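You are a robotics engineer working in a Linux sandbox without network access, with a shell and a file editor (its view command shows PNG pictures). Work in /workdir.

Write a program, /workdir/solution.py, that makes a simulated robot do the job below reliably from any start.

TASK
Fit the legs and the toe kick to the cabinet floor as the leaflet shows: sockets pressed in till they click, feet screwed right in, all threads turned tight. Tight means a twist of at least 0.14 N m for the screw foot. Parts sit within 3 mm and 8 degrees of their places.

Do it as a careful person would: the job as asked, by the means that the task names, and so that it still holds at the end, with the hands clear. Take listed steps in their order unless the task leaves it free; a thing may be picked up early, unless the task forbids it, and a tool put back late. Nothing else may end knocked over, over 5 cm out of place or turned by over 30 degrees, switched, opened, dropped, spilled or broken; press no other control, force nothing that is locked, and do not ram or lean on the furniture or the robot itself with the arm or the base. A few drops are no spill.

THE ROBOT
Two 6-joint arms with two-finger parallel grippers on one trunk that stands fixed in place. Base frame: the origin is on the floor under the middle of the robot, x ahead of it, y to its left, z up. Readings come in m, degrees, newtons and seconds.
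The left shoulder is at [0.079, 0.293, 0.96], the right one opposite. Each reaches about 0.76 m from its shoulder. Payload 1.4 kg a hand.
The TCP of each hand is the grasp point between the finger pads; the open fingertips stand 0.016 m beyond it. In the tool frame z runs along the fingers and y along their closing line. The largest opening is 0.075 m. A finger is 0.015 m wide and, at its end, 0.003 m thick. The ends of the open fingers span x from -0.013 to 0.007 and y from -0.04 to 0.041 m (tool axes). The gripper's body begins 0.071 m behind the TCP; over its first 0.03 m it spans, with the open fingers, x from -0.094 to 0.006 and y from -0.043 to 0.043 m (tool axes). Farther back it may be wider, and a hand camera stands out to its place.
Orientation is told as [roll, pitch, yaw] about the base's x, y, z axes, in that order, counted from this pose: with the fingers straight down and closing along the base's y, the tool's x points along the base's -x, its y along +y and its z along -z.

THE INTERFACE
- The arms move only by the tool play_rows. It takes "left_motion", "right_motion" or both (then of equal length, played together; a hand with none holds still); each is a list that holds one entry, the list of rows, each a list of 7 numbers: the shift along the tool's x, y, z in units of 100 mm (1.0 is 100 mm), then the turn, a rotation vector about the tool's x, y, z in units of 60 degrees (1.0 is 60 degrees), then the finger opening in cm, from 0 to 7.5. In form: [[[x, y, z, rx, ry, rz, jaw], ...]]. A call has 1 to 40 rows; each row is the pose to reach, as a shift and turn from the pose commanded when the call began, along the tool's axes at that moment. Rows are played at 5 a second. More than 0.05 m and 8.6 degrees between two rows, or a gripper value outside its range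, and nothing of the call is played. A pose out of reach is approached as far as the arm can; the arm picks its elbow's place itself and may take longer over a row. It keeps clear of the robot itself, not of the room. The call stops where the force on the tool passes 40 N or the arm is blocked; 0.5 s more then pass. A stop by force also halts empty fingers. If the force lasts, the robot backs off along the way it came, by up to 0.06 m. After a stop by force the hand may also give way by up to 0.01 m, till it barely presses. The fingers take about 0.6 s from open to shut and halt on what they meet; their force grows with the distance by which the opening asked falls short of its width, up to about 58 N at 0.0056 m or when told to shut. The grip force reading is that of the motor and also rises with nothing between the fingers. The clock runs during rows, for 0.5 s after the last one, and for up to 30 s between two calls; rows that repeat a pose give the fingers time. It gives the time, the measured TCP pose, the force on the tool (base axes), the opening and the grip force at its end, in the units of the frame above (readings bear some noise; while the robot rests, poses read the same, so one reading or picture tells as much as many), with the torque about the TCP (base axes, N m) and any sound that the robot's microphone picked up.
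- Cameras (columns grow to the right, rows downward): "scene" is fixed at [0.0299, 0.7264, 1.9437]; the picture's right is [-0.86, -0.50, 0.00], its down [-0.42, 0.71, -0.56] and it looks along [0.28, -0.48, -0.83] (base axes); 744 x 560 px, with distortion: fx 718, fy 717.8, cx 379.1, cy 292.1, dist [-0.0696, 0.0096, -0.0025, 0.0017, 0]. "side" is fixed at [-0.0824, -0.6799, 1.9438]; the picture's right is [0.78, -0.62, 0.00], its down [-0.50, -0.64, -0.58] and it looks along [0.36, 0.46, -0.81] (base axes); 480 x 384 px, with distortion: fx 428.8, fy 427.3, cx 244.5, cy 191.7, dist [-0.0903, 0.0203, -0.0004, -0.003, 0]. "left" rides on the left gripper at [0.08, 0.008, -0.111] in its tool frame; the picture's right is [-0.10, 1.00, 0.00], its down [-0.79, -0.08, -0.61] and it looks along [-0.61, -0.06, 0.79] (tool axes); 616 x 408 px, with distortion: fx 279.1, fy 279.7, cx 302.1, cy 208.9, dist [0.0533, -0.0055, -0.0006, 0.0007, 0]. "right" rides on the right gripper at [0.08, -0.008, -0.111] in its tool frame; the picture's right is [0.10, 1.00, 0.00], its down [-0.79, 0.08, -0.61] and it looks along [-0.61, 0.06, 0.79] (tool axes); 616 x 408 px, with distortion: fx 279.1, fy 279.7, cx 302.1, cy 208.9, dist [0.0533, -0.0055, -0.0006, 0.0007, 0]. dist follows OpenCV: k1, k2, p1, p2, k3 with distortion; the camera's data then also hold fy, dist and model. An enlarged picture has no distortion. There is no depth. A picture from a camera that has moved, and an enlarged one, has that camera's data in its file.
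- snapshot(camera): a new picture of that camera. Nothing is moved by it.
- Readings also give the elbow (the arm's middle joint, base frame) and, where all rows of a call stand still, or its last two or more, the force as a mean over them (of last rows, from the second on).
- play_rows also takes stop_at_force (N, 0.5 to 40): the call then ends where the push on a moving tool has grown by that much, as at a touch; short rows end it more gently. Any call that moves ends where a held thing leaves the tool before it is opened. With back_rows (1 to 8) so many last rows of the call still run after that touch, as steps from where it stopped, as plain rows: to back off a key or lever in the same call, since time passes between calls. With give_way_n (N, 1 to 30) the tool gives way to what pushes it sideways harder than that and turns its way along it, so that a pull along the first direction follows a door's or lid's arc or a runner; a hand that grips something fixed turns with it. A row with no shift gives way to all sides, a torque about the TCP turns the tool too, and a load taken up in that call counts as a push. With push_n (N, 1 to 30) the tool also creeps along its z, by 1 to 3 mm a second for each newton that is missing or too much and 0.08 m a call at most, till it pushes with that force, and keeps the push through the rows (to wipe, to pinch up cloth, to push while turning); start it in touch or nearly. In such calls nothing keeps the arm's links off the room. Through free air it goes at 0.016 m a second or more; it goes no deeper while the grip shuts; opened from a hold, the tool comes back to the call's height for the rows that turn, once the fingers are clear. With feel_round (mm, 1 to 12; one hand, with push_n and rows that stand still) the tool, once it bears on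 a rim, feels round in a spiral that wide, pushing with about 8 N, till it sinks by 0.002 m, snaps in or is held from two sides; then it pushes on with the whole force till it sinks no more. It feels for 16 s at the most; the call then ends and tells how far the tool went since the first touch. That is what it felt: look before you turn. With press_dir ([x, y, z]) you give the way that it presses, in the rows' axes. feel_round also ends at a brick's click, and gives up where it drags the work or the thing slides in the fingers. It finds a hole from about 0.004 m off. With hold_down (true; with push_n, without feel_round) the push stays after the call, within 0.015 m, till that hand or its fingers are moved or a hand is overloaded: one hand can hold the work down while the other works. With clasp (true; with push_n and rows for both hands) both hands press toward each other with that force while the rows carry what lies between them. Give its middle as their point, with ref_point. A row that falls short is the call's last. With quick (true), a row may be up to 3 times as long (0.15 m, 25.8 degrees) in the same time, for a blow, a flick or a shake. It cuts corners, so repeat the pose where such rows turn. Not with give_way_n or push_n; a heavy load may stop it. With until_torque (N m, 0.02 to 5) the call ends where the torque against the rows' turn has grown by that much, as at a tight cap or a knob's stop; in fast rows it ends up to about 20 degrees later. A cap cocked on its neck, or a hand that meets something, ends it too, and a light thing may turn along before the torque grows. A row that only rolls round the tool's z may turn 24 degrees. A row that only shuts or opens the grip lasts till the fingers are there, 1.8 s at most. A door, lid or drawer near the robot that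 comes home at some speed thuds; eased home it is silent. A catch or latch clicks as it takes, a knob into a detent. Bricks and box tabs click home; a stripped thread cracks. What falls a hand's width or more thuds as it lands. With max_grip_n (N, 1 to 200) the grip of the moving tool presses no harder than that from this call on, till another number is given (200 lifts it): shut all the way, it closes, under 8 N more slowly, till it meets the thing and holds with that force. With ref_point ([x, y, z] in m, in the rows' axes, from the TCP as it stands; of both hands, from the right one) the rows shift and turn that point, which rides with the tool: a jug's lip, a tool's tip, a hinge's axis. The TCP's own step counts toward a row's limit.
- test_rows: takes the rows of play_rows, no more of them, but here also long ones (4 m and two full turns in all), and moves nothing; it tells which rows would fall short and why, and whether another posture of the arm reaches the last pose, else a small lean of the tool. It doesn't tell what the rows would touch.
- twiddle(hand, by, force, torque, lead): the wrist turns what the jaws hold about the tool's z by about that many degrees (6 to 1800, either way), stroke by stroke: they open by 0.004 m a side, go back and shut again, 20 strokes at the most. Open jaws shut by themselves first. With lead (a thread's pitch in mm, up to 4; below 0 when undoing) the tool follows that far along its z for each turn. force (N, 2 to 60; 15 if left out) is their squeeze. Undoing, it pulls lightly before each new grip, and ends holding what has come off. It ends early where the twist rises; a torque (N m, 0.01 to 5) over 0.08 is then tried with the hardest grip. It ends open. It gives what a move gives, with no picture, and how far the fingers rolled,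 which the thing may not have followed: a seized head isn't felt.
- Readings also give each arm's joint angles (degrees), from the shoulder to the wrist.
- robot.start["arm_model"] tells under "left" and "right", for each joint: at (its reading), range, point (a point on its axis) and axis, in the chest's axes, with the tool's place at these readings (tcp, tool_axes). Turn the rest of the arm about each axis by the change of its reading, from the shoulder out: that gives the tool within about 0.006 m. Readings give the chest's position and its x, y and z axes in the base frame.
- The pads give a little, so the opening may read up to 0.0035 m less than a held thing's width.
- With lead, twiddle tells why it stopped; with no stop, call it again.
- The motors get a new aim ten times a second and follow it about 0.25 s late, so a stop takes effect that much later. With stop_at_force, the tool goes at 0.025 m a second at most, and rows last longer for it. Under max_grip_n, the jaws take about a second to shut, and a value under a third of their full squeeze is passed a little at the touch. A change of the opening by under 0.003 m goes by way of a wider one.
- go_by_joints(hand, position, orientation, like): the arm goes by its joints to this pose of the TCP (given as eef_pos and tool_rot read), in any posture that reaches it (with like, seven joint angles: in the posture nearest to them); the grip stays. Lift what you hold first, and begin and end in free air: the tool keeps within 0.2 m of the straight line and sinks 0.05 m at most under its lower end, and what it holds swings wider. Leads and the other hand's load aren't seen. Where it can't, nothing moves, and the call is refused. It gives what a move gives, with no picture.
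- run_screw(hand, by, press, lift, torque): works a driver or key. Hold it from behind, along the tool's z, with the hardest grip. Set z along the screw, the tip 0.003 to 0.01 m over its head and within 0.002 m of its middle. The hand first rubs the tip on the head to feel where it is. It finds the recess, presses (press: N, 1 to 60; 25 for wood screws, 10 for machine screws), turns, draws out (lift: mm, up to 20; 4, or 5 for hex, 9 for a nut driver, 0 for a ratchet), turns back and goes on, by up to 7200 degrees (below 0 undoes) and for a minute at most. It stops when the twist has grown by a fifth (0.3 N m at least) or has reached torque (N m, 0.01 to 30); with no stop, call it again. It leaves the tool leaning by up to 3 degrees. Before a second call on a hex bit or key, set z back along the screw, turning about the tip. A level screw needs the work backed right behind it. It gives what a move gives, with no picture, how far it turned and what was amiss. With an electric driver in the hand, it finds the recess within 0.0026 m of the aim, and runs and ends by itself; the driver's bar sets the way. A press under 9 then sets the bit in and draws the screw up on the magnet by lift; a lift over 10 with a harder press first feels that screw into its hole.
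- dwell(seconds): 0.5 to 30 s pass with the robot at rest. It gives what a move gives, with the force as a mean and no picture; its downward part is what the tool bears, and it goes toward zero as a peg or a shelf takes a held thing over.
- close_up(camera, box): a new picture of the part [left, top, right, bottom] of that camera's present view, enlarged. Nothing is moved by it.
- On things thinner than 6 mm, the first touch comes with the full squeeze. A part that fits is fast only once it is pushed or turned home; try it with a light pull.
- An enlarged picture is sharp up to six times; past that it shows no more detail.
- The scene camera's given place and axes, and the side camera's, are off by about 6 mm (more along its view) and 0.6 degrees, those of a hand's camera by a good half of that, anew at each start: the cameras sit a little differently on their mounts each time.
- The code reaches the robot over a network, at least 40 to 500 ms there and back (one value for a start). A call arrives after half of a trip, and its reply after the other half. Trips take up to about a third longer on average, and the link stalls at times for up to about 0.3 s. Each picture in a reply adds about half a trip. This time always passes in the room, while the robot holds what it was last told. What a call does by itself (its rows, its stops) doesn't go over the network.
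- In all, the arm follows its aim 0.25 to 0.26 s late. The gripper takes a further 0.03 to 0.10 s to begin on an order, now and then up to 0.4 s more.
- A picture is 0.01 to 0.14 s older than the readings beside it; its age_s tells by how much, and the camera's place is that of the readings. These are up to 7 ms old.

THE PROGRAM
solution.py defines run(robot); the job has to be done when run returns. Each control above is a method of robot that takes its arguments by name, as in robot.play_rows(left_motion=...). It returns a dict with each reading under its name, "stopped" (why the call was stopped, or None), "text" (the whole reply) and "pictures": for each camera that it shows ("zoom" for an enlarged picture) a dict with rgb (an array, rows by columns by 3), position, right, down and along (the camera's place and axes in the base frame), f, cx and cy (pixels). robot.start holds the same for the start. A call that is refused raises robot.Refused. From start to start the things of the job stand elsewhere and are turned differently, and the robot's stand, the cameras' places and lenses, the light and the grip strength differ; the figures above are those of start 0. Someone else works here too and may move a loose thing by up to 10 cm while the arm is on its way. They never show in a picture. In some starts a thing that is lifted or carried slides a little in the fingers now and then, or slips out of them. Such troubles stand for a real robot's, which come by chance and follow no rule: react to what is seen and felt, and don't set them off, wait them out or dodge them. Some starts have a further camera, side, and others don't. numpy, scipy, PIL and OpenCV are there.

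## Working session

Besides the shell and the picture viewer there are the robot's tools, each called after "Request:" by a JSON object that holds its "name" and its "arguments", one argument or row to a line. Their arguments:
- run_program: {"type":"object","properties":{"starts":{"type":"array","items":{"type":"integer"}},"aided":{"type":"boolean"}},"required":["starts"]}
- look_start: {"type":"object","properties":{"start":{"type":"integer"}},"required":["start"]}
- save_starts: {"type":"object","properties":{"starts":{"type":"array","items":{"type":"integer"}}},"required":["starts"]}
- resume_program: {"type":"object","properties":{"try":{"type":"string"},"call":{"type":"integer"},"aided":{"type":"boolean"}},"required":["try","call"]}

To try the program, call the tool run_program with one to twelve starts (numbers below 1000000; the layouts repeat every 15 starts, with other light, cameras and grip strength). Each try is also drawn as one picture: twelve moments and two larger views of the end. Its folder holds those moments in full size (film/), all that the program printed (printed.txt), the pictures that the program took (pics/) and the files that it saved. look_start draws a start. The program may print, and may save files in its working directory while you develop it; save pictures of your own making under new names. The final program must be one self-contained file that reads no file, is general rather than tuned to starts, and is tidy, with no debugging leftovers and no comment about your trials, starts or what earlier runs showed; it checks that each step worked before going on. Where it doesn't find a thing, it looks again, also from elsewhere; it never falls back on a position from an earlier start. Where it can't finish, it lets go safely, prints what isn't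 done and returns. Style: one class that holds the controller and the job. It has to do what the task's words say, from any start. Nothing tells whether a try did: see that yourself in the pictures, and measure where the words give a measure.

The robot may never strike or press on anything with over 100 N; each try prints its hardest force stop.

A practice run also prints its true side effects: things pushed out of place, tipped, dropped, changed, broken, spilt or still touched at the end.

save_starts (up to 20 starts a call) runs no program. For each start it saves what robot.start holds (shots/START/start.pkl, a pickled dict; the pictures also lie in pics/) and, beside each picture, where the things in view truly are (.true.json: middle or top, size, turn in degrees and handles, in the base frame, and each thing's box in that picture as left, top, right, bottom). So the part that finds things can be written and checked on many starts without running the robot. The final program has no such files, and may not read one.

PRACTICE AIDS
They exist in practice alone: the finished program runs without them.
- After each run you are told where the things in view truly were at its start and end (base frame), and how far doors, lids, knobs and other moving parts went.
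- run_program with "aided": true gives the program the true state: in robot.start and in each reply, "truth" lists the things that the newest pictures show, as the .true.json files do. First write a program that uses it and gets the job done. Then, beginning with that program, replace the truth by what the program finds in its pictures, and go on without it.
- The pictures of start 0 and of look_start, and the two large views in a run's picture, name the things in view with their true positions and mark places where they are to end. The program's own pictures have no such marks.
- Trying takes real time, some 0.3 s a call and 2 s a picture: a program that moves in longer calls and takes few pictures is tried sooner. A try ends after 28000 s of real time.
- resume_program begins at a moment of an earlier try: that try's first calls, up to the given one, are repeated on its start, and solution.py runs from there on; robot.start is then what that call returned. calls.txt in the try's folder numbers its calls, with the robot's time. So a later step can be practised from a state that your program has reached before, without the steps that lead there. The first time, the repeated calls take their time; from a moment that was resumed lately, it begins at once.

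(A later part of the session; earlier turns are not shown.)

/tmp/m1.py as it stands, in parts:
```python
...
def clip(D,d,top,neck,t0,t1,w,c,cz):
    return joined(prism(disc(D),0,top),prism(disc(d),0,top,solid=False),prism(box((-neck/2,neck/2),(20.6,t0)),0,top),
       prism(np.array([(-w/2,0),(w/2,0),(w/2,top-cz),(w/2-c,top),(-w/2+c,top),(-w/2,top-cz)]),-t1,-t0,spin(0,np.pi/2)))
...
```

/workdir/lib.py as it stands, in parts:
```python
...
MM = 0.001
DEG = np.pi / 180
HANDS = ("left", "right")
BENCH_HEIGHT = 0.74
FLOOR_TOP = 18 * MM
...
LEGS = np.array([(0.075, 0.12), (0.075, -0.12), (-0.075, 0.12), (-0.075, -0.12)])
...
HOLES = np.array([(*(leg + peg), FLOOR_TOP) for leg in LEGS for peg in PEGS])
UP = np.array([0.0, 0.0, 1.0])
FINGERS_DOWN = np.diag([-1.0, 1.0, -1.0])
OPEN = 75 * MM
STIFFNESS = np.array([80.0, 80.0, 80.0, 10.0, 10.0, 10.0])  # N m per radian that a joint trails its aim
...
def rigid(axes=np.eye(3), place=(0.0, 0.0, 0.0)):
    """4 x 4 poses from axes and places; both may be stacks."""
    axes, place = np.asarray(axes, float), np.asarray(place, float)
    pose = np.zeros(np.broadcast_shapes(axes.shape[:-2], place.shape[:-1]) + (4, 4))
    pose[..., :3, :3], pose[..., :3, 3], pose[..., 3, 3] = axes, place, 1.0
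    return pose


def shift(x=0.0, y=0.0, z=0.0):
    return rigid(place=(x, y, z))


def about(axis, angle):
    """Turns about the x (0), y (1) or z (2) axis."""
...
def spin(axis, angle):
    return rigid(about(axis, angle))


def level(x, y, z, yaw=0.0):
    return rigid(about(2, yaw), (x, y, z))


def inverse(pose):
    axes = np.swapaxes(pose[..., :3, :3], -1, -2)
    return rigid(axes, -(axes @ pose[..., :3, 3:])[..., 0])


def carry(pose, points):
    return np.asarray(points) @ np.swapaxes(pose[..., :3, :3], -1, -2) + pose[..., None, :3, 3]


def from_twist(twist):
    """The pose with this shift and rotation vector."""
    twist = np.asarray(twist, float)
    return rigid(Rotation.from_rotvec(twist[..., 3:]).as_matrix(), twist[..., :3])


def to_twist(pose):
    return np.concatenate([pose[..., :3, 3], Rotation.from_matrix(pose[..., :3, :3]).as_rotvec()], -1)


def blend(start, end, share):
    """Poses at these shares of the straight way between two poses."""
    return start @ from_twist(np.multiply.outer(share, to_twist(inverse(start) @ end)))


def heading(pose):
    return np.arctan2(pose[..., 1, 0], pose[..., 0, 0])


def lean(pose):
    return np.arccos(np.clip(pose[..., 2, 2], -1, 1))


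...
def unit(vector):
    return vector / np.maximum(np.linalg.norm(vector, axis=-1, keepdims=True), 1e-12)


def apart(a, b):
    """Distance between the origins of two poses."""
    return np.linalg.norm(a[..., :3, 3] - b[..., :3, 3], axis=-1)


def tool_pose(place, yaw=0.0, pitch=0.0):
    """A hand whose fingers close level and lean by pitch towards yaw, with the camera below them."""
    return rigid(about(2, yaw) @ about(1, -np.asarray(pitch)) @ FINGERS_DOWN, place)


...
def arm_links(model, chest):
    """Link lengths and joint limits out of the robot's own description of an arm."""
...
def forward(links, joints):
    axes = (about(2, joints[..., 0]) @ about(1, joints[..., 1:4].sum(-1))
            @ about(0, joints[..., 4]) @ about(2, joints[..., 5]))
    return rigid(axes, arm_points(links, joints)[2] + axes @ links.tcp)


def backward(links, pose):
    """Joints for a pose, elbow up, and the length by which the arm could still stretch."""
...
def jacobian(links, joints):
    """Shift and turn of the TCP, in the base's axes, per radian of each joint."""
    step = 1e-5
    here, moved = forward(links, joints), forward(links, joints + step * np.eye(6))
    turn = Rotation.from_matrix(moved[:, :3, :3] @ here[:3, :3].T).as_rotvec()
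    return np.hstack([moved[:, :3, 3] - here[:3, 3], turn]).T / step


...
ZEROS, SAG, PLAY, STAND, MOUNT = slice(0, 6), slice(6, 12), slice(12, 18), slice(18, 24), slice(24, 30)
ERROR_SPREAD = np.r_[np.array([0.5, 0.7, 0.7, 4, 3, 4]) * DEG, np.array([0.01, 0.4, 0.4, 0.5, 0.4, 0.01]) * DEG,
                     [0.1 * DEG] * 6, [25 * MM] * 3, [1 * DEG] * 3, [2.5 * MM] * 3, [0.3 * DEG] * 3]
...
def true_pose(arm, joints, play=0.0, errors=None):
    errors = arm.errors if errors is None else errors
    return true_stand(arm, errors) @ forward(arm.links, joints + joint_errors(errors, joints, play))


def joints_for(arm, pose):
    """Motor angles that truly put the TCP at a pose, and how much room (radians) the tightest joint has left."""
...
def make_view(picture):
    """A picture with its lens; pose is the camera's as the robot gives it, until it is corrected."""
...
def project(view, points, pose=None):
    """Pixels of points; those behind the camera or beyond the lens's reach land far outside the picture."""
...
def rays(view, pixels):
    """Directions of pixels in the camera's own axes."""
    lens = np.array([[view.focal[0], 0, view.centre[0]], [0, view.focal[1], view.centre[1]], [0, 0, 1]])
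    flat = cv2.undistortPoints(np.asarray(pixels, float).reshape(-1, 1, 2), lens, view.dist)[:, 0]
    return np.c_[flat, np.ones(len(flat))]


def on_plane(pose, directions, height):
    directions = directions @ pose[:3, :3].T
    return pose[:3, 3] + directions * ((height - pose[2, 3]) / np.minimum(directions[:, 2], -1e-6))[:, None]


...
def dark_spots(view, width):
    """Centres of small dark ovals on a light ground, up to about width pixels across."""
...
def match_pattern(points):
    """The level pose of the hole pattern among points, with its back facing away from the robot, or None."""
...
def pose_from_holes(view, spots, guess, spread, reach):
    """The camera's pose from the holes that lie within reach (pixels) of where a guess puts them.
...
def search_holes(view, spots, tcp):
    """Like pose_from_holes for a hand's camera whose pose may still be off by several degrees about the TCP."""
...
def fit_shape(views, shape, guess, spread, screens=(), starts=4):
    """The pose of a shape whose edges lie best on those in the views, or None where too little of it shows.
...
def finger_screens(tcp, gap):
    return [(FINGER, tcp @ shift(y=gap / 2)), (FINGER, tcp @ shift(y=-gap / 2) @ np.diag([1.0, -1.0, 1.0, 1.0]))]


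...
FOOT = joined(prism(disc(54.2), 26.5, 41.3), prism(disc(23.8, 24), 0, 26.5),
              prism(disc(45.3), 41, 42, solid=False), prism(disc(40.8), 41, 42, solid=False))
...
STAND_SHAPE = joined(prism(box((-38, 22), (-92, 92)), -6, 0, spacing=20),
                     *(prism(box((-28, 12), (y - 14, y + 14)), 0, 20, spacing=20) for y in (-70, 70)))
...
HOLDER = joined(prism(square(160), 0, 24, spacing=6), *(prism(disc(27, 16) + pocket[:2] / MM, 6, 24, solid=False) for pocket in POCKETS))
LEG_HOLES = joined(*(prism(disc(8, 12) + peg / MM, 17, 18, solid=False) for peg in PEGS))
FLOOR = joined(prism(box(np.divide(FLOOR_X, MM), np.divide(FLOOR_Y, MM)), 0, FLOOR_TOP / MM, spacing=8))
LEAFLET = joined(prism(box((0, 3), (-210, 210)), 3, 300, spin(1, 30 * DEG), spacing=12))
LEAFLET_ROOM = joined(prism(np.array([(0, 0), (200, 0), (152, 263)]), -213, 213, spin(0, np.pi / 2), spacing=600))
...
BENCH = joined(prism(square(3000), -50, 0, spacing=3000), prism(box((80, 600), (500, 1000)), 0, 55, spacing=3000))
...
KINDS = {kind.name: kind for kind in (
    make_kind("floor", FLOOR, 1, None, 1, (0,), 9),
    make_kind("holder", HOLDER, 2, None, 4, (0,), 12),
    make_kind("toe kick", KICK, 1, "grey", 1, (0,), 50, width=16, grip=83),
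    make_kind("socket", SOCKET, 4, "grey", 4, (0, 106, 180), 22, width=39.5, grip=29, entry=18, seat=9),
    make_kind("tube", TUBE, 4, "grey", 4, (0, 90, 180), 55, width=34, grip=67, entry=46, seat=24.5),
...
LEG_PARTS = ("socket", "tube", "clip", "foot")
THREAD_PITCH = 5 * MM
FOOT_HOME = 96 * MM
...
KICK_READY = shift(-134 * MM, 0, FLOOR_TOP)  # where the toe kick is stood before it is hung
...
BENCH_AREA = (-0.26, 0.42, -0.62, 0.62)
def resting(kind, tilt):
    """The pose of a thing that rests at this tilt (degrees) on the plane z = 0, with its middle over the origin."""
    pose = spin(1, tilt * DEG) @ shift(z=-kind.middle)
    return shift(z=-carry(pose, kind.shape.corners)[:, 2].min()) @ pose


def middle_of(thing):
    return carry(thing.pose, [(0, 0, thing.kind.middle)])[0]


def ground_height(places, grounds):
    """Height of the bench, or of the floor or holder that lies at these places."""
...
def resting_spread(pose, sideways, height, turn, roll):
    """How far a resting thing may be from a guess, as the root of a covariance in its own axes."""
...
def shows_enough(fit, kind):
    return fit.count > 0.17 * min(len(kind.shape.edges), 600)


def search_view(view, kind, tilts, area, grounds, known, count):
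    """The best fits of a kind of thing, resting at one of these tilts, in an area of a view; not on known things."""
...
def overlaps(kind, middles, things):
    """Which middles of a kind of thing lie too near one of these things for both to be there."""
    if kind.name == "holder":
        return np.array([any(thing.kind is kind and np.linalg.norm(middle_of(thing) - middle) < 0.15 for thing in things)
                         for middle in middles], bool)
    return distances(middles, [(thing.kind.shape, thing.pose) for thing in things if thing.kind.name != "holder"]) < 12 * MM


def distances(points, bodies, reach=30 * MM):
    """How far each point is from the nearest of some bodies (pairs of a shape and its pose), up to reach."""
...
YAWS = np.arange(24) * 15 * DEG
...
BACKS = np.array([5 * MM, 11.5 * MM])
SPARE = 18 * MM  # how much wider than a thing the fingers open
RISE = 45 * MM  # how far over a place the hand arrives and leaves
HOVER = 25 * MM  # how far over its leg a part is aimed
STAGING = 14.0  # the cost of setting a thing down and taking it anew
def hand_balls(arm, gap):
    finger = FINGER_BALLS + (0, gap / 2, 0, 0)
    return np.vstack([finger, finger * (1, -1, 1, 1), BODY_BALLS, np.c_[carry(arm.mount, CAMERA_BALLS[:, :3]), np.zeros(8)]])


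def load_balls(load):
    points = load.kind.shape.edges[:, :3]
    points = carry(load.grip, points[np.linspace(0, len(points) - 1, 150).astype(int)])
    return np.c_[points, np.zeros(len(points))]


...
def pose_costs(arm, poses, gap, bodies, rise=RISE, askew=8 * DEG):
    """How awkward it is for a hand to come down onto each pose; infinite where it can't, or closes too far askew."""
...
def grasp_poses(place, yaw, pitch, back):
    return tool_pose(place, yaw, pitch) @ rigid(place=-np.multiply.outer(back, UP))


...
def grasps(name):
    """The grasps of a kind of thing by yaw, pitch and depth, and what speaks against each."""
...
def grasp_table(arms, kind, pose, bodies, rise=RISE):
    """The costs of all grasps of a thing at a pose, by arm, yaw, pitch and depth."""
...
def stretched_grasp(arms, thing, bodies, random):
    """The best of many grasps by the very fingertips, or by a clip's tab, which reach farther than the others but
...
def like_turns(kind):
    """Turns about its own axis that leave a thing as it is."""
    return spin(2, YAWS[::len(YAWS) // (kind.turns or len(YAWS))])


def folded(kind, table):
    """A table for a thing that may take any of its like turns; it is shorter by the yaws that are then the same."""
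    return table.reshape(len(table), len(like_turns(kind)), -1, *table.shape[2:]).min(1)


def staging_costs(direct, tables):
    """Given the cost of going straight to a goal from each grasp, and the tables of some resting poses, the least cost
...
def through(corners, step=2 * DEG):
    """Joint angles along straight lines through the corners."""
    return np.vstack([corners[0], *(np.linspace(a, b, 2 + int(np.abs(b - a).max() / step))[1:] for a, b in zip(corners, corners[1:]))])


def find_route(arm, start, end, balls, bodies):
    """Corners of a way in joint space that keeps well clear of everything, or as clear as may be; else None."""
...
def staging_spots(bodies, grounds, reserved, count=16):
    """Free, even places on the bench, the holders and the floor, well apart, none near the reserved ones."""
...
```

```bash
cd /workdir; cat > src/j_control.py <<'EOF'


class CabinetFitter:
    """The controller of both arms, and the job. A step that goes wrong raises RuntimeError."""

    def __init__(self, robot):
        self.robot = robot
        self.reading = robot.start
        self.clicked = False
        self.lenses = {name: make_view(picture) for name, picture in robot.start["pictures"].items()}
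        self.stands = {name: lens.pose for name, lens in self.lenses.items() if name not in HANDS}
        self.arms = [self.make_arm(hand) for hand in HANDS]
        self.fixtures = {"bench": (BENCH, np.eye(4))}
        self.loose = []
        self.fitted = {}  # by the kind's name and the leg
        self.tight = set()
        self.kick_hung = False
        self.doubts = []  # places where a close look didn't find what a survey had
        self.setbacks = 0
        self.random = np.random.default_rng(0)

    # ------------------------------------------------------------------------------------------ controller

    def make_arm(self, hand):
        """aim is where the joints should be, trail how far they stay behind an order, sent the last order."""
        links = arm_links(self.reading["arm_model"][hand], np.array(self.reading["chest position"]))
        read = self.read_pose(hand)
        joints = backward(links, read)[0]
        return SimpleNamespace(
            name=hand, links=links, stand=shift(z=-BENCH_HEIGHT), errors=np.zeros(30), sightings=[],
            mount=inverse(read) @ self.lenses[hand].pose, joints=joints, aim=joints, sent=joints, trail=np.zeros(6),
            play=np.zeros(6), gap=OPEN, load=None)

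    def read_pose(self, hand):
        axes = Rotation.from_euler("xyz", self.reading[f"{hand}_tool_rot"], degrees=True).as_matrix()
        return rigid(axes @ FINGERS_DOWN, self.reading[f"{hand}_eef_pos"])

    def note_joints(self, arm, joints):
        arm.play = np.clip(arm.play + (joints - arm.joints) / (0.15 * DEG), -1, 1)
        arm.joints = joints

    def call(self, control, **arguments):
        """Calls a control that moves; tells why it stopped or fell short, or None."""
        self.reading = getattr(self.robot, control)(**arguments)
        self.clicked |= "snap" in str(self.reading.get("heard"))
        for arm in self.arms:
            self.note_joints(arm, backward(arm.links, self.read_pose(arm.name))[0])
        return self.reading["stopped"] or next((key for key in self.reading if "out of reach" in key), None)

    def pose(self, arm):
        return true_pose(arm, arm.joints, arm.play)

    def load_pose(self, arm):
        return self.pose(arm) @ arm.load.grip

    def width(self, arm):
        return self.reading[f"{arm.name}_finger_gap"]

    def row_lengths(self, arm, path):
        """The steps of a path of joint angles as shares of what one row may take."""
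        poses = forward(arm.links, path)
        steps = to_twist(inverse(poses[:-1]) @ poses[1:])
        return np.max([np.linalg.norm(steps[:, :3], axis=1) / (45 * MM), np.linalg.norm(steps[:, 3:], axis=1) / (7.8 * DEG),
                       np.abs(np.diff(path, axis=0)).max(1) / (12 * DEG)], 0)

    def play(self, arm, path, **options):
        """Plays a path of joint angles, one row each, in as few calls as may be. Tells why it stopped, or None."""
        corners = np.vstack([arm.sent, path + arm.trail])
        parts = np.ceil(self.row_lengths(arm, corners) / (2.9 if options.get("quick") else 1.04) + 1e-6).astype(int)
        orders = np.vstack([np.linspace(a, b, count + 1)[1:] for a, b, count in zip(corners, corners[1:], parts)])
        for part in np.split(orders, range(40, len(orders), 40)):
            twists = to_twist(inverse(forward(arm.links, arm.sent)) @ forward(arm.links, part))
            rows = np.c_[twists[:, :3] * 10, twists[:, 3:] / (60 * DEG), np.full(len(part), arm.gap * 100)]
            start = arm.sent
            for joints in part:
                moved = np.abs(joints - start) > 1.5 * DEG
                arm.play, start = np.where(moved, np.sign(joints - start), arm.play), np.where(moved, joints, start)
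            arm.joints = np.where(start == arm.sent, arm.joints, start - arm.play * DEG)
            stopped = self.call("play_rows", **{f"{arm.name}_motion": [rows.round(6).tolist()]}, **options)
            arm.aim, arm.sent = part[-1] - arm.trail, part[-1]
            if stopped:
                arm.aim, arm.sent, arm.trail = arm.joints, arm.joints, np.zeros(6)
                return stopped
        return None

    def follow(self, arm, path, **options):
        """Plays a path that nothing should stop, and comes to rest."""
        stopped = self.play(arm, np.vstack([path, path[-1]]), **options)
        if stopped:
            raise RuntimeError(f"the {arm.name} arm was stopped: {stopped}")

    def rows_along(self, arm, corners, speed=1.0):
        """Joint angles, a row apart, along straight lines in joint space through the corners."""
        fine = through(corners, DEG)
        cost = np.r_[0, np.cumsum(self.row_lengths(arm, fine) / speed + 1e-9)]
        pace = np.ones(int(np.ceil(cost[-1])) + (cost[-1] > 1))
        pace[[0, -1]] = 0.5
        marks = np.cumsum(pace) / pace.sum() * cost[-1]
        return np.stack([np.interp(marks, cost, column) for column in fine.T], 1)

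    def move(self, arm, pose, speed=0.6):
        """Takes the TCP along a straight line to a pose."""
        start = true_pose(arm, arm.aim)
        line = joints_for(arm, blend(start, pose, np.linspace(0, 1, 2 + int(apart(start, pose) / (10 * MM)))[1:]))[0]
        limits = arm.links.limits
        self.follow(arm, self.rows_along(arm, [arm.aim, *np.clip(line, limits[:, 0], limits[:, 1])], speed))

    def travel(self, arm, joints, blind=False):
        """Takes an arm round everything to some joint angles; blind, also round things that aren't known yet."""
        for other in self.arms:
            if other is not arm and not np.array_equal(joints, self.park_joints(arm)):
                self.park(other, blind)
        balls = hand_balls(arm, self.width(arm) if arm.load else max(self.width(arm), arm.gap))
        balls = np.vstack([balls, load_balls(arm.load)]) if arm.load else balls
        route = find_route(arm, arm.aim, joints, balls, self.bodies() + [(BENCH, shift(z=0.1))] * blind)
        if route is None:
            raise RuntimeError(f"there is no clear way for the {arm.name} arm")
        corners = [arm.aim, *route]
        arm.trail = self.leaning(arm, UP * (KICK_WEIGHT if arm.load and arm.load.kind.large else 0), self.pose(arm)[:3, 3])
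        self.follow(arm, np.vstack([self.rows_along(arm, pair, 0.8 if arm.load else 1.0) for pair in zip(corners, corners[1:])]))

    def park_joints(self, arm):
        return np.array([np.sign(arm.links.base[1]) * 62, -12, 112, 70, 0, 0]) * DEG

    def park(self, arm, blind=False):
        if np.abs(arm.aim - self.park_joints(arm)).max() > 3 * DEG:
            self.travel(arm, self.park_joints(arm), blind)

    def renew_order(self, arm):
        """Orders the present aim outright: rows count from the last order, which a stop leaves uncertain."""
        pose = forward(arm.links, arm.aim)
        angles = Rotation.from_matrix(pose[:3, :3] @ FINGERS_DOWN).as_euler("xyz", degrees=True)
        self.call("go_by_joints", hand=arm.name, position=pose[:3, 3].tolist(), orientation=angles.tolist(),
                  like=list(self.reading[f"{arm.name}_joint angles"]))
        arm.sent, arm.trail = arm.aim, np.zeros(6)

    def trim(self, arm, share=1.0):
        """Takes up how far the joints stand from their aim in free air, for the next orders."""
        arm.trail = arm.trail + share * (arm.aim - arm.joints)

    def settle(self, arm, within, tries=2):
        """Works off the joints' friction until the TCP stands where it is aimed. Tells how far off it stays."""
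        for _ in range(tries):
            if apart(self.pose(arm), true_pose(arm, arm.aim)) > within:
                self.trim(arm, 0.8)
                self.play(arm, arm.aim[None])
        return apart(self.pose(arm), true_pose(arm, arm.aim))

    def leaning(self, arm, force, point, torque=(0.0, 0.0, 0.0)):
        """How far the joints' aim has to lie ahead of them so that the hand bears on a point with this force."""
        lever = point - self.pose(arm)[:3, 3]
        load = np.r_[force @ arm.stand[:3, :3], (torque + np.cross(lever, force)) @ arm.stand[:3, :3]]
        return load @ jacobian(arm.links, arm.joints) / STIFFNESS

    def set_gap(self, arm, gap, **options):
        arm.gap = min(gap, OPEN)
        self.play(arm, (arm.sent - arm.trail)[None], **options)

    # --------------------------------------------------------------------------------------------- cameras

    def camera_pose(self, name):
        if name in self.stands:
            return self.stands[name]
        arm = self.arms[HANDS.index(name)]
        return self.pose(arm) @ arm.mount @ from_twist(arm.errors[MOUNT])

    def photo(self, name, points=None, margin=0.15):
        """A picture with the best known pose of its camera; enlarged about the points where some are given."""
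        lens = self.lenses[name]
        if points is None:
            picture = self.robot.snapshot(camera=name)["pictures"][name]
        else:
            pixels = np.clip(project(lens, points, self.camera_pose(name)), 0, lens.size - 1)
            share = np.clip(((pixels.max(0) - pixels.min(0)) / lens.size).max() * (1 + 2 * margin), 1 / 6, 1)
            half = lens.size * share / 2
            middle = np.clip((pixels.max(0) + pixels.min(0)) / 2, half, lens.size - half)
            window = [int(round(value)) for value in (*(middle - half), *(middle + half))]
            picture = self.robot.close_up(camera=name, box=window)["pictures"]["zoom"]
        view = make_view(picture)
        view.name = name
        if name in HANDS:
            arm = self.arms[HANDS.index(name)]
            self.note_joints(arm, backward(arm.links, view.pose @ inverse(arm.mount))[0])
            view.screens = finger_screens(self.pose(arm), self.width(arm))
        view.pose = self.camera_pose(name)
        return view

    def find_floor(self):
        """Finds the cabinet floor by its holes in the fixed cameras, and refers all cameras and arms to it."""
        found = {}
        for name in self.stands:
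            for tiles in ([None], [carry(shift(0.25, y, BENCH_HEIGHT), TILE) for y in (-0.3, 0.0, 0.3)]):
                views = [self.photo(name, tile, 0) for tile in tiles]
                spots = np.vstack([on_plane(view.pose, rays(view, dark_spots(view, view.focal[0] * 9 * MM)),
                                            BENCH_HEIGHT + FLOOR_TOP) for view in views])
                floor = match_pattern(spots[np.hypot(spots[:, 0], spots[:, 1]) < 0.9])
                if floor is not None:
                    found[name] = floor @ shift(z=BENCH_HEIGHT)
                    break
        stands, floors = {}, list(found.values())
        for name in list(self.stands) if found else ():
            given = self.stands[name]
            self.stands[name] = inverse(found.get(name, floors[0])) @ given
            view = self.photo(name, HOLES, 0.3)
            width = view.focal[0] * 8 * MM / np.linalg.norm(view.pose[:3, 3])
            fit = pose_from_holes(view, dark_spots(view, width), view.pose, np.r_[[12 * MM] * 3, [1 * DEG] * 3], 2 * width)
            self.stands[name] = given
            if fit and fit.count >= 6:
                stands[name] = fit.pose
        if not stands:
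            raise RuntimeError("the cabinet floor wasn't found")
        self.stands = stands
        for arm in self.arms:
            arm.stand = inverse(blend(floors[0], floors[-1], 0.5))

    def learn(self, arm, fit):
        """Adds a measured pose of the hand's camera to what is known of the arm's errors."""
        slack = np.diag(np.r_[[0.35 * MM] * 3, [0.07 * DEG] * 3] ** 2)
        weight = np.linalg.cholesky(np.linalg.inv(fit.covariance + slack)).T
        arm.sightings.append((arm.joints, arm.play, inverse(fit.pose), weight))
        joints, play, seen, weights = (np.array(column) for column in zip(*arm.sightings))

        def misses(scaled):
            errors = scaled * ERROR_SPREAD
            cameras = true_pose(arm, joints, play, errors) @ arm.mount @ from_twist(errors[MOUNT])
            return np.r_[(weights @ to_twist(seen @ cameras)[..., None]).ravel(), scaled]

        arm.errors = least_squares(misses, arm.errors / ERROR_SPREAD, loss="soft_l1", f_scale=2.0, max_nfev=12).x * ERROR_SPREAD

    def sight_holes(self, arm):
        """Measures the pose of a hand's camera by the floor's holes, if it sees enough of them."""
        view = self.photo(arm.name)
        spots = dark_spots(view, view.focal[0] * 8 * MM / max(view.pose[2, 3] - FLOOR_TOP, 0.1))
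        fit = None
        if len(arm.sightings) > 2:
            fit = pose_from_holes(view, spots, view.pose, np.r_[[5 * MM] * 3, [1 * DEG] * 3], view.focal[0] * 1.5 * DEG)
        if (fit is None or fit.count < 8) and len(spots) >= 8:
            fit = search_holes(view, spots, self.pose(arm))
        if fit and fit.count >= 6:
            self.learn(arm, fit)

    def calibrate(self, arm):
        """Learns an arm's errors from looks at the floor in different postures; more of them where some fail."""
        base = carry(arm.stand, [arm.links.base])[0]
        for number, (turn, pitch, back, height) in enumerate(CALIBRATION):
            if number >= 7 and len(arm.sightings) >= 6:
                break
            yaw = np.arctan2(-base[1], -base[0]) + turn * DEG
            place = np.array([-back * np.cos(yaw), -back * np.sin(yaw), height])
            steps = np.arange(-0.15, 0.25, 0.01)
            poses = tool_pose(place + np.outer(steps, np.r_[unit(base[:2] - place[:2]), 0]), yaw, pitch * DEG)
            costs = pose_costs(arm, poses, OPEN, [(LEAFLET_ROOM, shift(x=-20 * MM) @ self.fixtures["leaflet"][1])], 0)
            if np.isfinite(costs).any():
                self.travel(arm, joints_for(arm, poses[(costs + 25 * np.abs(steps)).argmin()])[0], blind=True)
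                self.sight_holes(arm)
EOF
cat > src/k_survey.py <<'EOF'

    # ---------------------------------------------------------------------------------- what is on the bench

    def things(self, name):
        return [thing for thing in self.loose if thing.kind.name == name]

    def known(self):
        return [*self.loose, *self.fitted.values()]

    def missing(self, name):
        return KINDS[name].count - sum(thing.kind.name == name for thing in self.known())

    def open_legs(self, name):
        return [leg for leg in (FRONT_LEGS if name == "clip" else range(len(LEGS))) if (name, leg) not in self.fitted]

    def screens(self, *without):
        return [(thing.kind.shape, thing.pose) for thing in self.known() if all(thing is not other for other in without)]

    def bodies(self, *without):
        return [*self.fixtures.values(), (FLOOR, np.eye(4)), *self.screens(*without)]

    def grounds(self):
        return [(FLOOR, np.eye(4)), *((HOLDER, holder.pose) for holder in self.things("holder"))]

    def forget(self, thing):
        self.loose = [other for other in self.loose if other is not thing]

    def find_leaflet(self):
        views = [self.photo(name, carry(shift(0.3), TILE), 0) for name in self.stands]
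        spread = np.r_[np.array([8, 15, 1]) * MM, np.array([0.1, 0.5, 0.4]) * DEG]
        fits = [fit_shape(views, LEAFLET, shift(x, y), spread, starts=2)
                for x in np.arange(0.27, 0.35, 0.025) for y in np.arange(-0.12, 0.13, 0.04)]
        best = max(filter(None, fits), key=lambda fit: fit.score, default=None)
        sure = best and best.score > 0.55
        self.fixtures["leaflet"] = (LEAFLET_ROOM, best.pose if sure else shift(0.28))

    def follow_floor(self):
        """Measures where the floor lies now, and refers everything to that."""
        views = [self.photo(name, FLOOR.corners, 0.25) for name in self.stands]
        fit = fit_shape(views, FLOOR, np.eye(4), resting_spread(np.eye(4), 4 * MM, 0.1 * MM, 1 * DEG, 0, 0.02 * DEG), self.screens())
        if not fit or fit.score < SURE:
            fits = [one for view in views for one in search_view(view, KINDS["floor"], (0,), (-0.15, 0.15, -0.15, 0.15), [], [], 4)]
            fits = [fit_shape(views, FLOOR, level(*one.pose[:2, 3], 0, heading(one.pose)),
                              resting_spread(np.eye(4), 2 * MM, 0.1 * MM, 0.5 * DEG, 0, 0.02 * DEG)) for one in fits]
            fit = max(filter(None, [fit, *fits]), key=lambda one: one.score, default=None)
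        if not fit or fit.score < LIKELY:
            return
        floor = level(*fit.pose[:2, 3], 0, heading(fit.pose))
        self.floor_seen = floor if self.floor_seen is None else self.floor_seen
        back = self.floor_seen @ inverse(floor)
        if np.abs(carry(back, HOLES) - HOLES).max() > 1 * MM:
            self.stands = {name: back @ pose for name, pose in self.stands.items()}
            self.fixtures = {name: (shape, back @ pose) for name, (shape, pose) in self.fixtures.items()}
            for arm in self.arms:
                arm.stand = back @ arm.stand
            for thing in self.loose:
                thing.pose = thing.pose if ground_height(thing.pose[None, :3, 3], self.grounds()[:1])[0] else back @ thing.pose

    def refit(self, views, thing, sideways):
        """The fit of a resting thing near where it is thought to be, or None if the views don't show it there."""
        spread = resting_spread(thing.pose, sideways, 2 * MM, (1.5 if thing.kind.large else 5) * DEG,
                                20 * DEG * (thing.kind.name == "tube"))
        fit = fit_shape(views, thing.kind.shape, thing.pose, spread, [*self.grounds()[:1], *self.screens(thing)])
        return fit if fit and fit.score > FOUND and shows_enough(fit, thing.kind, 0.5) else None

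    def accept(self, fits, score):
        for fit in sorted(fits, key=lambda one: -one.merit):
            middle = middle_of(fit)
            doubted = sum(np.linalg.norm(middle - place) < 15 * MM for place in self.doubts) > 1
            if (fit.score > score and self.missing(fit.kind.name) > 0 and not doubted
                    and not overlaps(fit.kind, middle[None], self.known())[0]):
                self.loose.append(SimpleNamespace(kind=fit.kind, pose=fit.pose))

    def spot_things(self, views):
        """Looks in the views for what is missing: the large things first, then upright parts, then fallen ones."""
        fits = []
        for names, tilts, score in ((("holder", "toe kick"), slice(1), FOUND), (LEG_PARTS, slice(1), SURE),
                                    (LEG_PARTS, slice(1, None), LIKELY)):
            for view, name in itertools.product(views, names):
                if self.missing(name) and KINDS[name].tilts[tilts]:
                    fits += search_view(view, KINDS[name], KINDS[name].tilts[tilts], BENCH_AREA, self.grounds(),
                                        self.known(), 3 + 2 * self.missing(name))
                    self.accept(fits, CERTAIN)
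            self.accept(fits, score)

    def look_over(self, place):
        """A picture of a place on the bench from above, by the hand that gets there best; None if neither does."""
        choices = []
        for arm in self.arms:
            base = carry(arm.stand, [arm.links.base])[0]
            turn, pitch, height = np.array(list(itertools.product((0, -25, 25), range(-10, 46, 5), (0.19, 0.22, 0.25)))).T
            poses = tool_pose(height[:, None] * UP, np.arctan2(*(place - base[:2])[::-1]) + turn * DEG, pitch * DEG)
            cameras = poses @ arm.mount
            sights = cameras[:, :3, :3] @ (0, -0.3, 1)
            poses[:, :2, 3] += place - (cameras[:, :3, 3] - sights * cameras[:, 2:3, 3] / sights[:, 2:])[:, :2]
            costs = pose_costs(arm, poses, OPEN, self.bodies() + [(BENCH, shift(z=0.1))], 0) + np.abs(pitch) / 10 - height * 15
            choices.append((costs.min(), arm, poses[costs.argmin()]))
        cost, arm, pose = min(choices, key=lambda choice: choice[0])
        if np.isinf(cost):
            return None
        self.travel(arm, joints_for(arm, pose)[0], blind=True)
        return self.photo(arm.name)

    def survey(self):
        """Finds every loose thing anew: in the fixed cameras, then with the hands' cameras what those don't show."""
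        for arm in self.arms:
            self.park(arm, blind=True)
            self.renew_order(arm)
        self.follow_floor()
        views = [self.photo(name, carry(shift(y=y), TILE), 0) for y in (0.0, 0.34, -0.34) for name in self.stands]
        for thing in list(self.loose):
            fits = [fit for fit in (self.refit([view], thing, 3 * MM) for view in views) if fit and fit.score > LIKELY]
            if not fits:
                self.forget(thing)
        self.check_open_legs(views)
        self.spot_things(views)
        for place in LOOKOUTS:
            if any(self.missing(name) for name in KINDS if name != "floor"):
                view = self.look_over(np.array(place))
                self.spot_things([view] if view else [])
        for kick in self.things("toe kick") if "stand" not in self.fixtures else ():
            self.fixtures["stand"] = (STAND_SHAPE, level(*kick.pose[:2, 3], 6 * MM, heading(kick.pose)))

    def check_open_legs(self, views):
        """Finds a part that has come to rest on its leg although it wasn't seen home."""
        for name in [name for name in LEG_PARTS if self.open_legs(name)][:1]:
            kind = KINDS[name]
            for leg in self.open_legs(name):
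                yaws = YAWS if name == "clip" else YAWS[:1]
                spread = np.r_[np.array([1.5, 1.5, 3]) * MM, np.array([1, 1, 4]) * DEG]
                fits = [fit_shape(views, kind.shape, level(*LEGS[leg], kind.seat, yaw), spread, self.screens(), 1) for yaw in yaws]
                fit = max(filter(None, fits), key=lambda one: one.score, default=None)
                if fit and fit.score > LIKELY and self.missing(name):
                    self.note_on_leg(SimpleNamespace(kind=kind, pose=fit.pose), leg, 1.5 * MM)

    def note_on_leg(self, part, leg, slack):
        """Counts a part that was seen on its leg as fitted if it is low enough and turned right, else as loose."""
        kind = part.kind
        turned = kind.name == "clip" and abs(heading(part.pose)) > CLIP_SLACK
        if turned or (part.pose[2, 3] > kind.seat + slack and kind.name != "foot"):
            self.loose.append(part)
        else:
            self.fitted[kind.name, leg] = part
            part.pose = level(*(part.pose[:2, 3] if kind.name != "socket" else LEGS[leg]), kind.seat, heading(part.pose))
EOF
cat > src/l_handle.py <<'EOF'

    # -------------------------------------------------------------------------------------- taking and leaving

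    def prospects(self, kind, tilted, fitting, without, reserved):
        """Where a part in the hand may go, with the cost from there on; and the cost onward from each grasp.

        It goes to an open leg if it is for fitting now, or to a free spot from which it is taken anew.
        """
        bodies, alike = self.bodies(*without), like_turns(kind)
        goals = np.array([level(*LEGS[leg], kind.seat) for leg in self.open_legs(kind.name)])
        goal_costs = 6.0 * (goals[:, 0, 3] < 0)
        direct = np.min([folded(kind, grasp_table(self.arms, kind, goal, bodies, kind.entry - kind.seat + HOVER)) + cost
                         for goal, cost in zip(goals, goal_costs)], 0)
        reserved = [*reserved, *((leg, 85 * MM) for leg in LEGS), *(((KICK_READY[0, 3], y), 60 * MM) for y in (-0.04, 0.04))]
        rests, tables, risks = [], [], []
        for number, spot in enumerate(staging_spots(self.bodies(), self.grounds(), reserved)):
            for tilt in kind.tilts[:2 if tilted and number < 7 else 1]:
                for yaw in YAWS[::2] if tilt else YAWS[:1]:
                    rest = level(*spot, yaw) @ resting(kind, tilt)
                    if distances(carry(shift(z=12 * MM) @ rest, kind.shape.corners), bodies).min() > 10 * MM:
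                        table = grasp_table(self.arms, kind, rest, bodies)
                        for turn in range(1 if tilt and kind.name == "socket" else direct.shape[1]):
                            rests.append(rest @ spin(2, YAWS[turn]))
                            tables.append(folded(kind, np.roll(table, -turn, 1)))
                            risks.append(6.0 * (kind.name == "tube" and not tilt))
        if not rests:
            raise RuntimeError("there is no free spot on the bench")
        held, rest_costs = staging_costs(direct, np.array(tables), np.array(risks))
        if not fitting:
            goal_costs, rest_costs = goal_costs + np.inf, np.minimum(rest_costs, 10 * STAGING)
            held = (np.array(tables) + rest_costs[:, None, None, None, None]).min(0)
        goals, rests = ((np.array(poses)[:, None] @ alike).reshape(-1, 4, 4) for poses in (goals, rests))
        return SimpleNamespace(held=np.tile(held, (1, len(alike), 1, 1)), goals=goals, rests=rests,
                               goal_costs=np.repeat(goal_costs, len(alike)), rest_costs=np.repeat(rest_costs, len(alike)))

    def rise_for(self, thing):
        """How far a thing has to be lifted to be free."""
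        on_leg = np.linalg.norm(LEGS - thing.pose[:2, 3], axis=1).min() < 10 * MM
        return max(RISE, (thing.kind.entry + HOVER - thing.pose[2, 3]) * on_leg)

    def best_grasp(self, thing, prospects, without=(), near=None):
        """The best way to take a part; where an arm is given as near, one that differs little from how that stands."""
        kind, bodies = thing.kind, self.bodies(thing, *without)
        poses = grasps(kind.name)[0]
        table = grasp_table(self.arms, kind, thing.pose, bodies, self.rise_for(thing)) + prospects.held
        table += self.random.uniform(0, min(self.setbacks, 4), table.shape[:3] + (1,))
        for number, arm in enumerate(self.arms):
            if arm is near:
                table[number] += 1.5 * (3 - np.einsum("ij,...ij", self.pose(arm)[:3, :3], (thing.pose @ poses)[..., :3, :3])) * 4
            elif near or np.abs(arm.aim - self.park_joints(arm)).max() < 3 * DEG:
                table[number] += 5 if near else 1
        best = np.unravel_index(table.argmin(), table.shape)
        grasp = SimpleNamespace(cost=table[best], arm=self.arms[best[0]], pose=poses[best[1:]], width=kind.width, firm=True)
        if np.isinf(grasp.cost) and np.isfinite(prospects.rest_costs).any():
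            grasp = stretched_grasp(self.arms, thing, bodies, self.random)
        grasp.thing, grasp.prospects = thing, prospects
        return grasp

    def plan(self, parts, fitting, without=(), reserved=()):
        """The best grasp of any of these parts of one kind, or None."""
        tilted = any(lean(part.pose) > 30 * DEG for part in parts)
        prospects = self.prospects(parts[0].kind, tilted, fitting, [*without, *parts[:len(parts) == 1]], reserved)
        best = min((self.best_grasp(part, prospects, without) for part in parts), key=lambda grasp: grasp.cost)
        return best if np.isfinite(best.cost) else None

    def look_closely(self, arm, thing):
        """Measures a resting thing anew with the camera of the hand that is over it."""
        fit = self.refit([self.photo(arm.name, carry(thing.pose, thing.kind.shape.corners), 0.3)], thing, 4 * MM)
        if not fit:
            self.doubts.append(middle_of(thing))
            self.forget(thing)
            raise RuntimeError(f"the {thing.kind.name} isn't where it was seen")
        thing.pose = fit.pose

    def fetch(self, grasp):
        """Goes to a part, looks at it, and takes it with the grasp that then seems best. Gives that grasp."""
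        thing = grasp.thing
        for _ in range(3):
            arm = grasp.arm
            arm.gap = min(grasp.width + SPARE, OPEN)
            self.travel(arm, joints_for(arm, shift(z=self.rise_for(thing)) @ thing.pose @ grasp.pose)[0])
            self.look_closely(arm, thing)
            grasp = self.best_grasp(thing, grasp.prospects, near=arm)
            if np.isinf(grasp.cost):
                raise RuntimeError(f"the {thing.kind.name} can't be reached where it lies")
            change = to_twist(inverse(self.pose(arm)) @ shift(z=self.rise_for(thing)) @ thing.pose @ grasp.pose)
            if grasp.arm is arm and np.linalg.norm(change[3:]) < 25 * DEG:
                break
        arm, hand, rise = grasp.arm, thing.pose @ grasp.pose, self.rise_for(thing)
        arm.gap = min(grasp.width + SPARE, OPEN)
        if np.linalg.norm(change[3:]) > 6 * DEG or grasp.arm is not arm:
            self.travel(arm, joints_for(arm, shift(z=rise) @ hand)[0])
        self.trim(arm)
        self.move(arm, shift(z=0.7 * rise) @ hand)
        self.close_on(arm, thing, hand, grasp.width)
        self.move(arm, shift(z=rise) @ hand, 0.4)
        self.regard_load(arm)
        return grasp

    def close_on(self, arm, thing, hand, width):
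        """Brings the open hand to a pose at a thing, and grips the thing."""
        self.trim(arm, 0.7)
        self.move(arm, hand, 0.35)
        if self.settle(arm, 1.5 * MM) > 7 * MM:
            raise RuntimeError(f"the hand didn't get down to the {thing.kind.name}")
        self.set_gap(arm, 0, max_grip_n=200)
        if not -4.5 * MM < self.width(arm) - width < 2.5 * MM:
            self.forget(thing)
            raise RuntimeError(f"the fingers didn't close on the {thing.kind.name}")
        self.forget(thing)
        arm.load = SimpleNamespace(kind=thing.kind, grip=inverse(self.pose(arm)) @ thing.pose, width=self.width(arm), origin=thing.pose)

    def holds(self, arm):
        return arm.load is not None and abs(self.width(arm) - arm.load.width) < 6 * MM

    def regard_load(self, arm, also=np.zeros((0, 3))):
        """Measures how a part sits in the hand, in a picture that also shows some points. Gives that picture."""
        load = arm.load
        if not self.holds(arm):
            raise RuntimeError(f"the {load.kind.name} has left the hand")
        view = self.photo(arm.name, np.vstack([carry(self.load_pose(arm), load.kind.shape.corners), also]))
        best = None
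        for scale in (1, 3):
            fit = fit_shape([view], load.kind.shape, self.load_pose(arm), held_spread(load, scale), starts=3 * scale)
            best = fit if fit and (not best or fit.score > best.score) else best
            if best and best.score > SURE:
                break
        if not best or best.score < FOUND:
            raise RuntimeError(f"the {load.kind.name} isn't seen in the hand")
        load.grip = inverse(self.pose(arm)) @ best.pose
        return view

    def load_joints(self, arm, pose):
        """Joint angles that bring the load to a pose."""
        return joints_for(arm, pose @ inverse(arm.load.grip))[0]

    def bear(self, arm, pose, force):
        """Aims the load at a pose and bears down on it with a force."""
        order = self.load_joints(arm, pose) + self.leaning(arm, -UP * force, pose[:3, 3])
        stopped = self.play(arm, np.array([order, order]))
        if not self.holds(arm):
            raise RuntimeError(f"the {arm.load.kind.name} has left the hand")
        return stopped

    def release(self, arm, rise):
        """Eases off, opens the fingers and rises."""
        self.play(arm, arm.joints[None])
        hand, arm.load = true_pose(arm, arm.aim), None
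        self.set_gap(arm, self.width(arm) + SPARE + 2 * MM)
        self.move(arm, shift(z=rise) @ hand, 0.5)

    def best_place(self, arm, poses, costs, rise):
        """The cost and the pose of the best of some places for the load."""
        usable = np.isfinite(costs)
        costs = costs[usable] + pose_costs(arm, poses[usable] @ inverse(arm.load.grip), arm.load.width + SPARE, self.bodies(), rise, 25 * DEG)
        return (costs.min(), poses[usable][costs.argmin()]) if len(costs) else (np.inf, None)

    def set_down(self, arm, prospects):
        """Sets the load down on the best free spot, or else where it came from."""
        cost, rest = self.best_place(arm, prospects.rests, np.minimum(prospects.rest_costs, 10 * STAGING), RISE)
        rest, kind = rest if np.isfinite(cost) else arm.load.origin, arm.load.kind
        self.travel(arm, self.load_joints(arm, shift(z=RISE) @ rest))
        self.regard_load(arm)
        self.trim(arm)
        self.move(arm, shift(z=8 * MM) @ rest @ inverse(arm.load.grip), 0.4)
        self.trim(arm, 0.7)
        self.move(arm, shift(z=-1 * MM) @ rest @ inverse(arm.load.grip), 0.06)
        self.bear(arm, shift(z=-3 * MM) @ rest, 2)
        thing = SimpleNamespace(kind=kind, pose=shift(*(self.load_pose(arm) - rest)[:2, 3]) @ rest)
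        self.loose.append(thing)
        self.release(arm, RISE)
        self.look_closely(arm, thing)
EOF
cat > src/m_job.py <<'EOF'

    # ------------------------------------------------------------------------------------------------ the legs

    def advance(self, name):
        """Brings one part of a kind to its leg, or does what has to come before that."""
        legs = LEGS[self.open_legs(name)]
        strays = [thing for thing in self.loose if thing.kind.name in LEG_PARTS
                  and np.linalg.norm(legs - middle_of(thing)[:2], axis=1).min() < 70 * MM]
        parts = strays[:1] or self.things(name)
        if not parts:
            self.doubts = []
            raise RuntimeError(f"no {name} is to be seen")
        fitting = parts[0].kind.name == name
        grasp = self.plan(parts, fitting)
        if not grasp or not grasp.firm:
            blocker = self.find_blocker(parts, legs, fitting, grasp.cost - 8 if grasp else np.inf)
            if blocker and blocker.kind.large:
                return self.stand_kick()
            if blocker:
                grasp = self.plan([blocker], False, reserved=[(middle_of(part), 0.17) for part in parts]) or grasp
        if not grasp:
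            raise RuntimeError(f"no {parts[0].kind.name} can be brought to its place")
        grasp = self.fetch(grasp)
        self.deliver(grasp.arm, grasp.prospects, grasp.firm)

    def find_blocker(self, parts, legs, fitting, cost):
        """The loose thing without which one of these parts could be handled for less than this cost, or None."""
        places = np.vstack([[middle_of(part) for part in parts], np.c_[legs, [FLOOR_TOP] * len(legs)]])
        others = [thing for thing in self.loose if thing.kind.name != "holder" and all(thing is not part for part in parts)
                  and apart(thing.pose, KICK_READY) > 20 * MM]
        others.sort(key=lambda thing: distances(places, [(thing.kind.shape, thing.pose)], 0.3).min())
        plans = [self.plan(parts, fitting, [other]) for other in others[:4]]
        costs = [plan.cost + 8 * other.kind.large if plan else np.inf for plan, other in zip(plans, others)]
        if costs and min(costs) < cost:
            return others[np.argmin(costs)]
        return others[self.random.integers(min(len(others), 1 + self.setbacks, 4))] if others and np.isinf(cost) else None

    def deliver(self, arm, prospects, firm):
        """Fits the part in the hand where it can go straight to a leg; else sets it down."""
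        kind = arm.load.kind
        for _ in range(3 * firm):
            cost, goal = self.best_place(arm, prospects.goals, prospects.goal_costs, kind.entry - kind.seat + HOVER)
            if np.isinf(cost) or cost > self.best_place(arm, prospects.rests, prospects.rest_costs, RISE)[0] + 4:
                break
            leg = int(np.linalg.norm(LEGS - goal[:2, 3], axis=1).argmin())
            entry = self.take_aim(arm, leg, shift(z=kind.entry - kind.seat) @ goal)
            if entry is not None and self.feel_in(arm, entry):
                return self.leave_on_leg(arm, leg)
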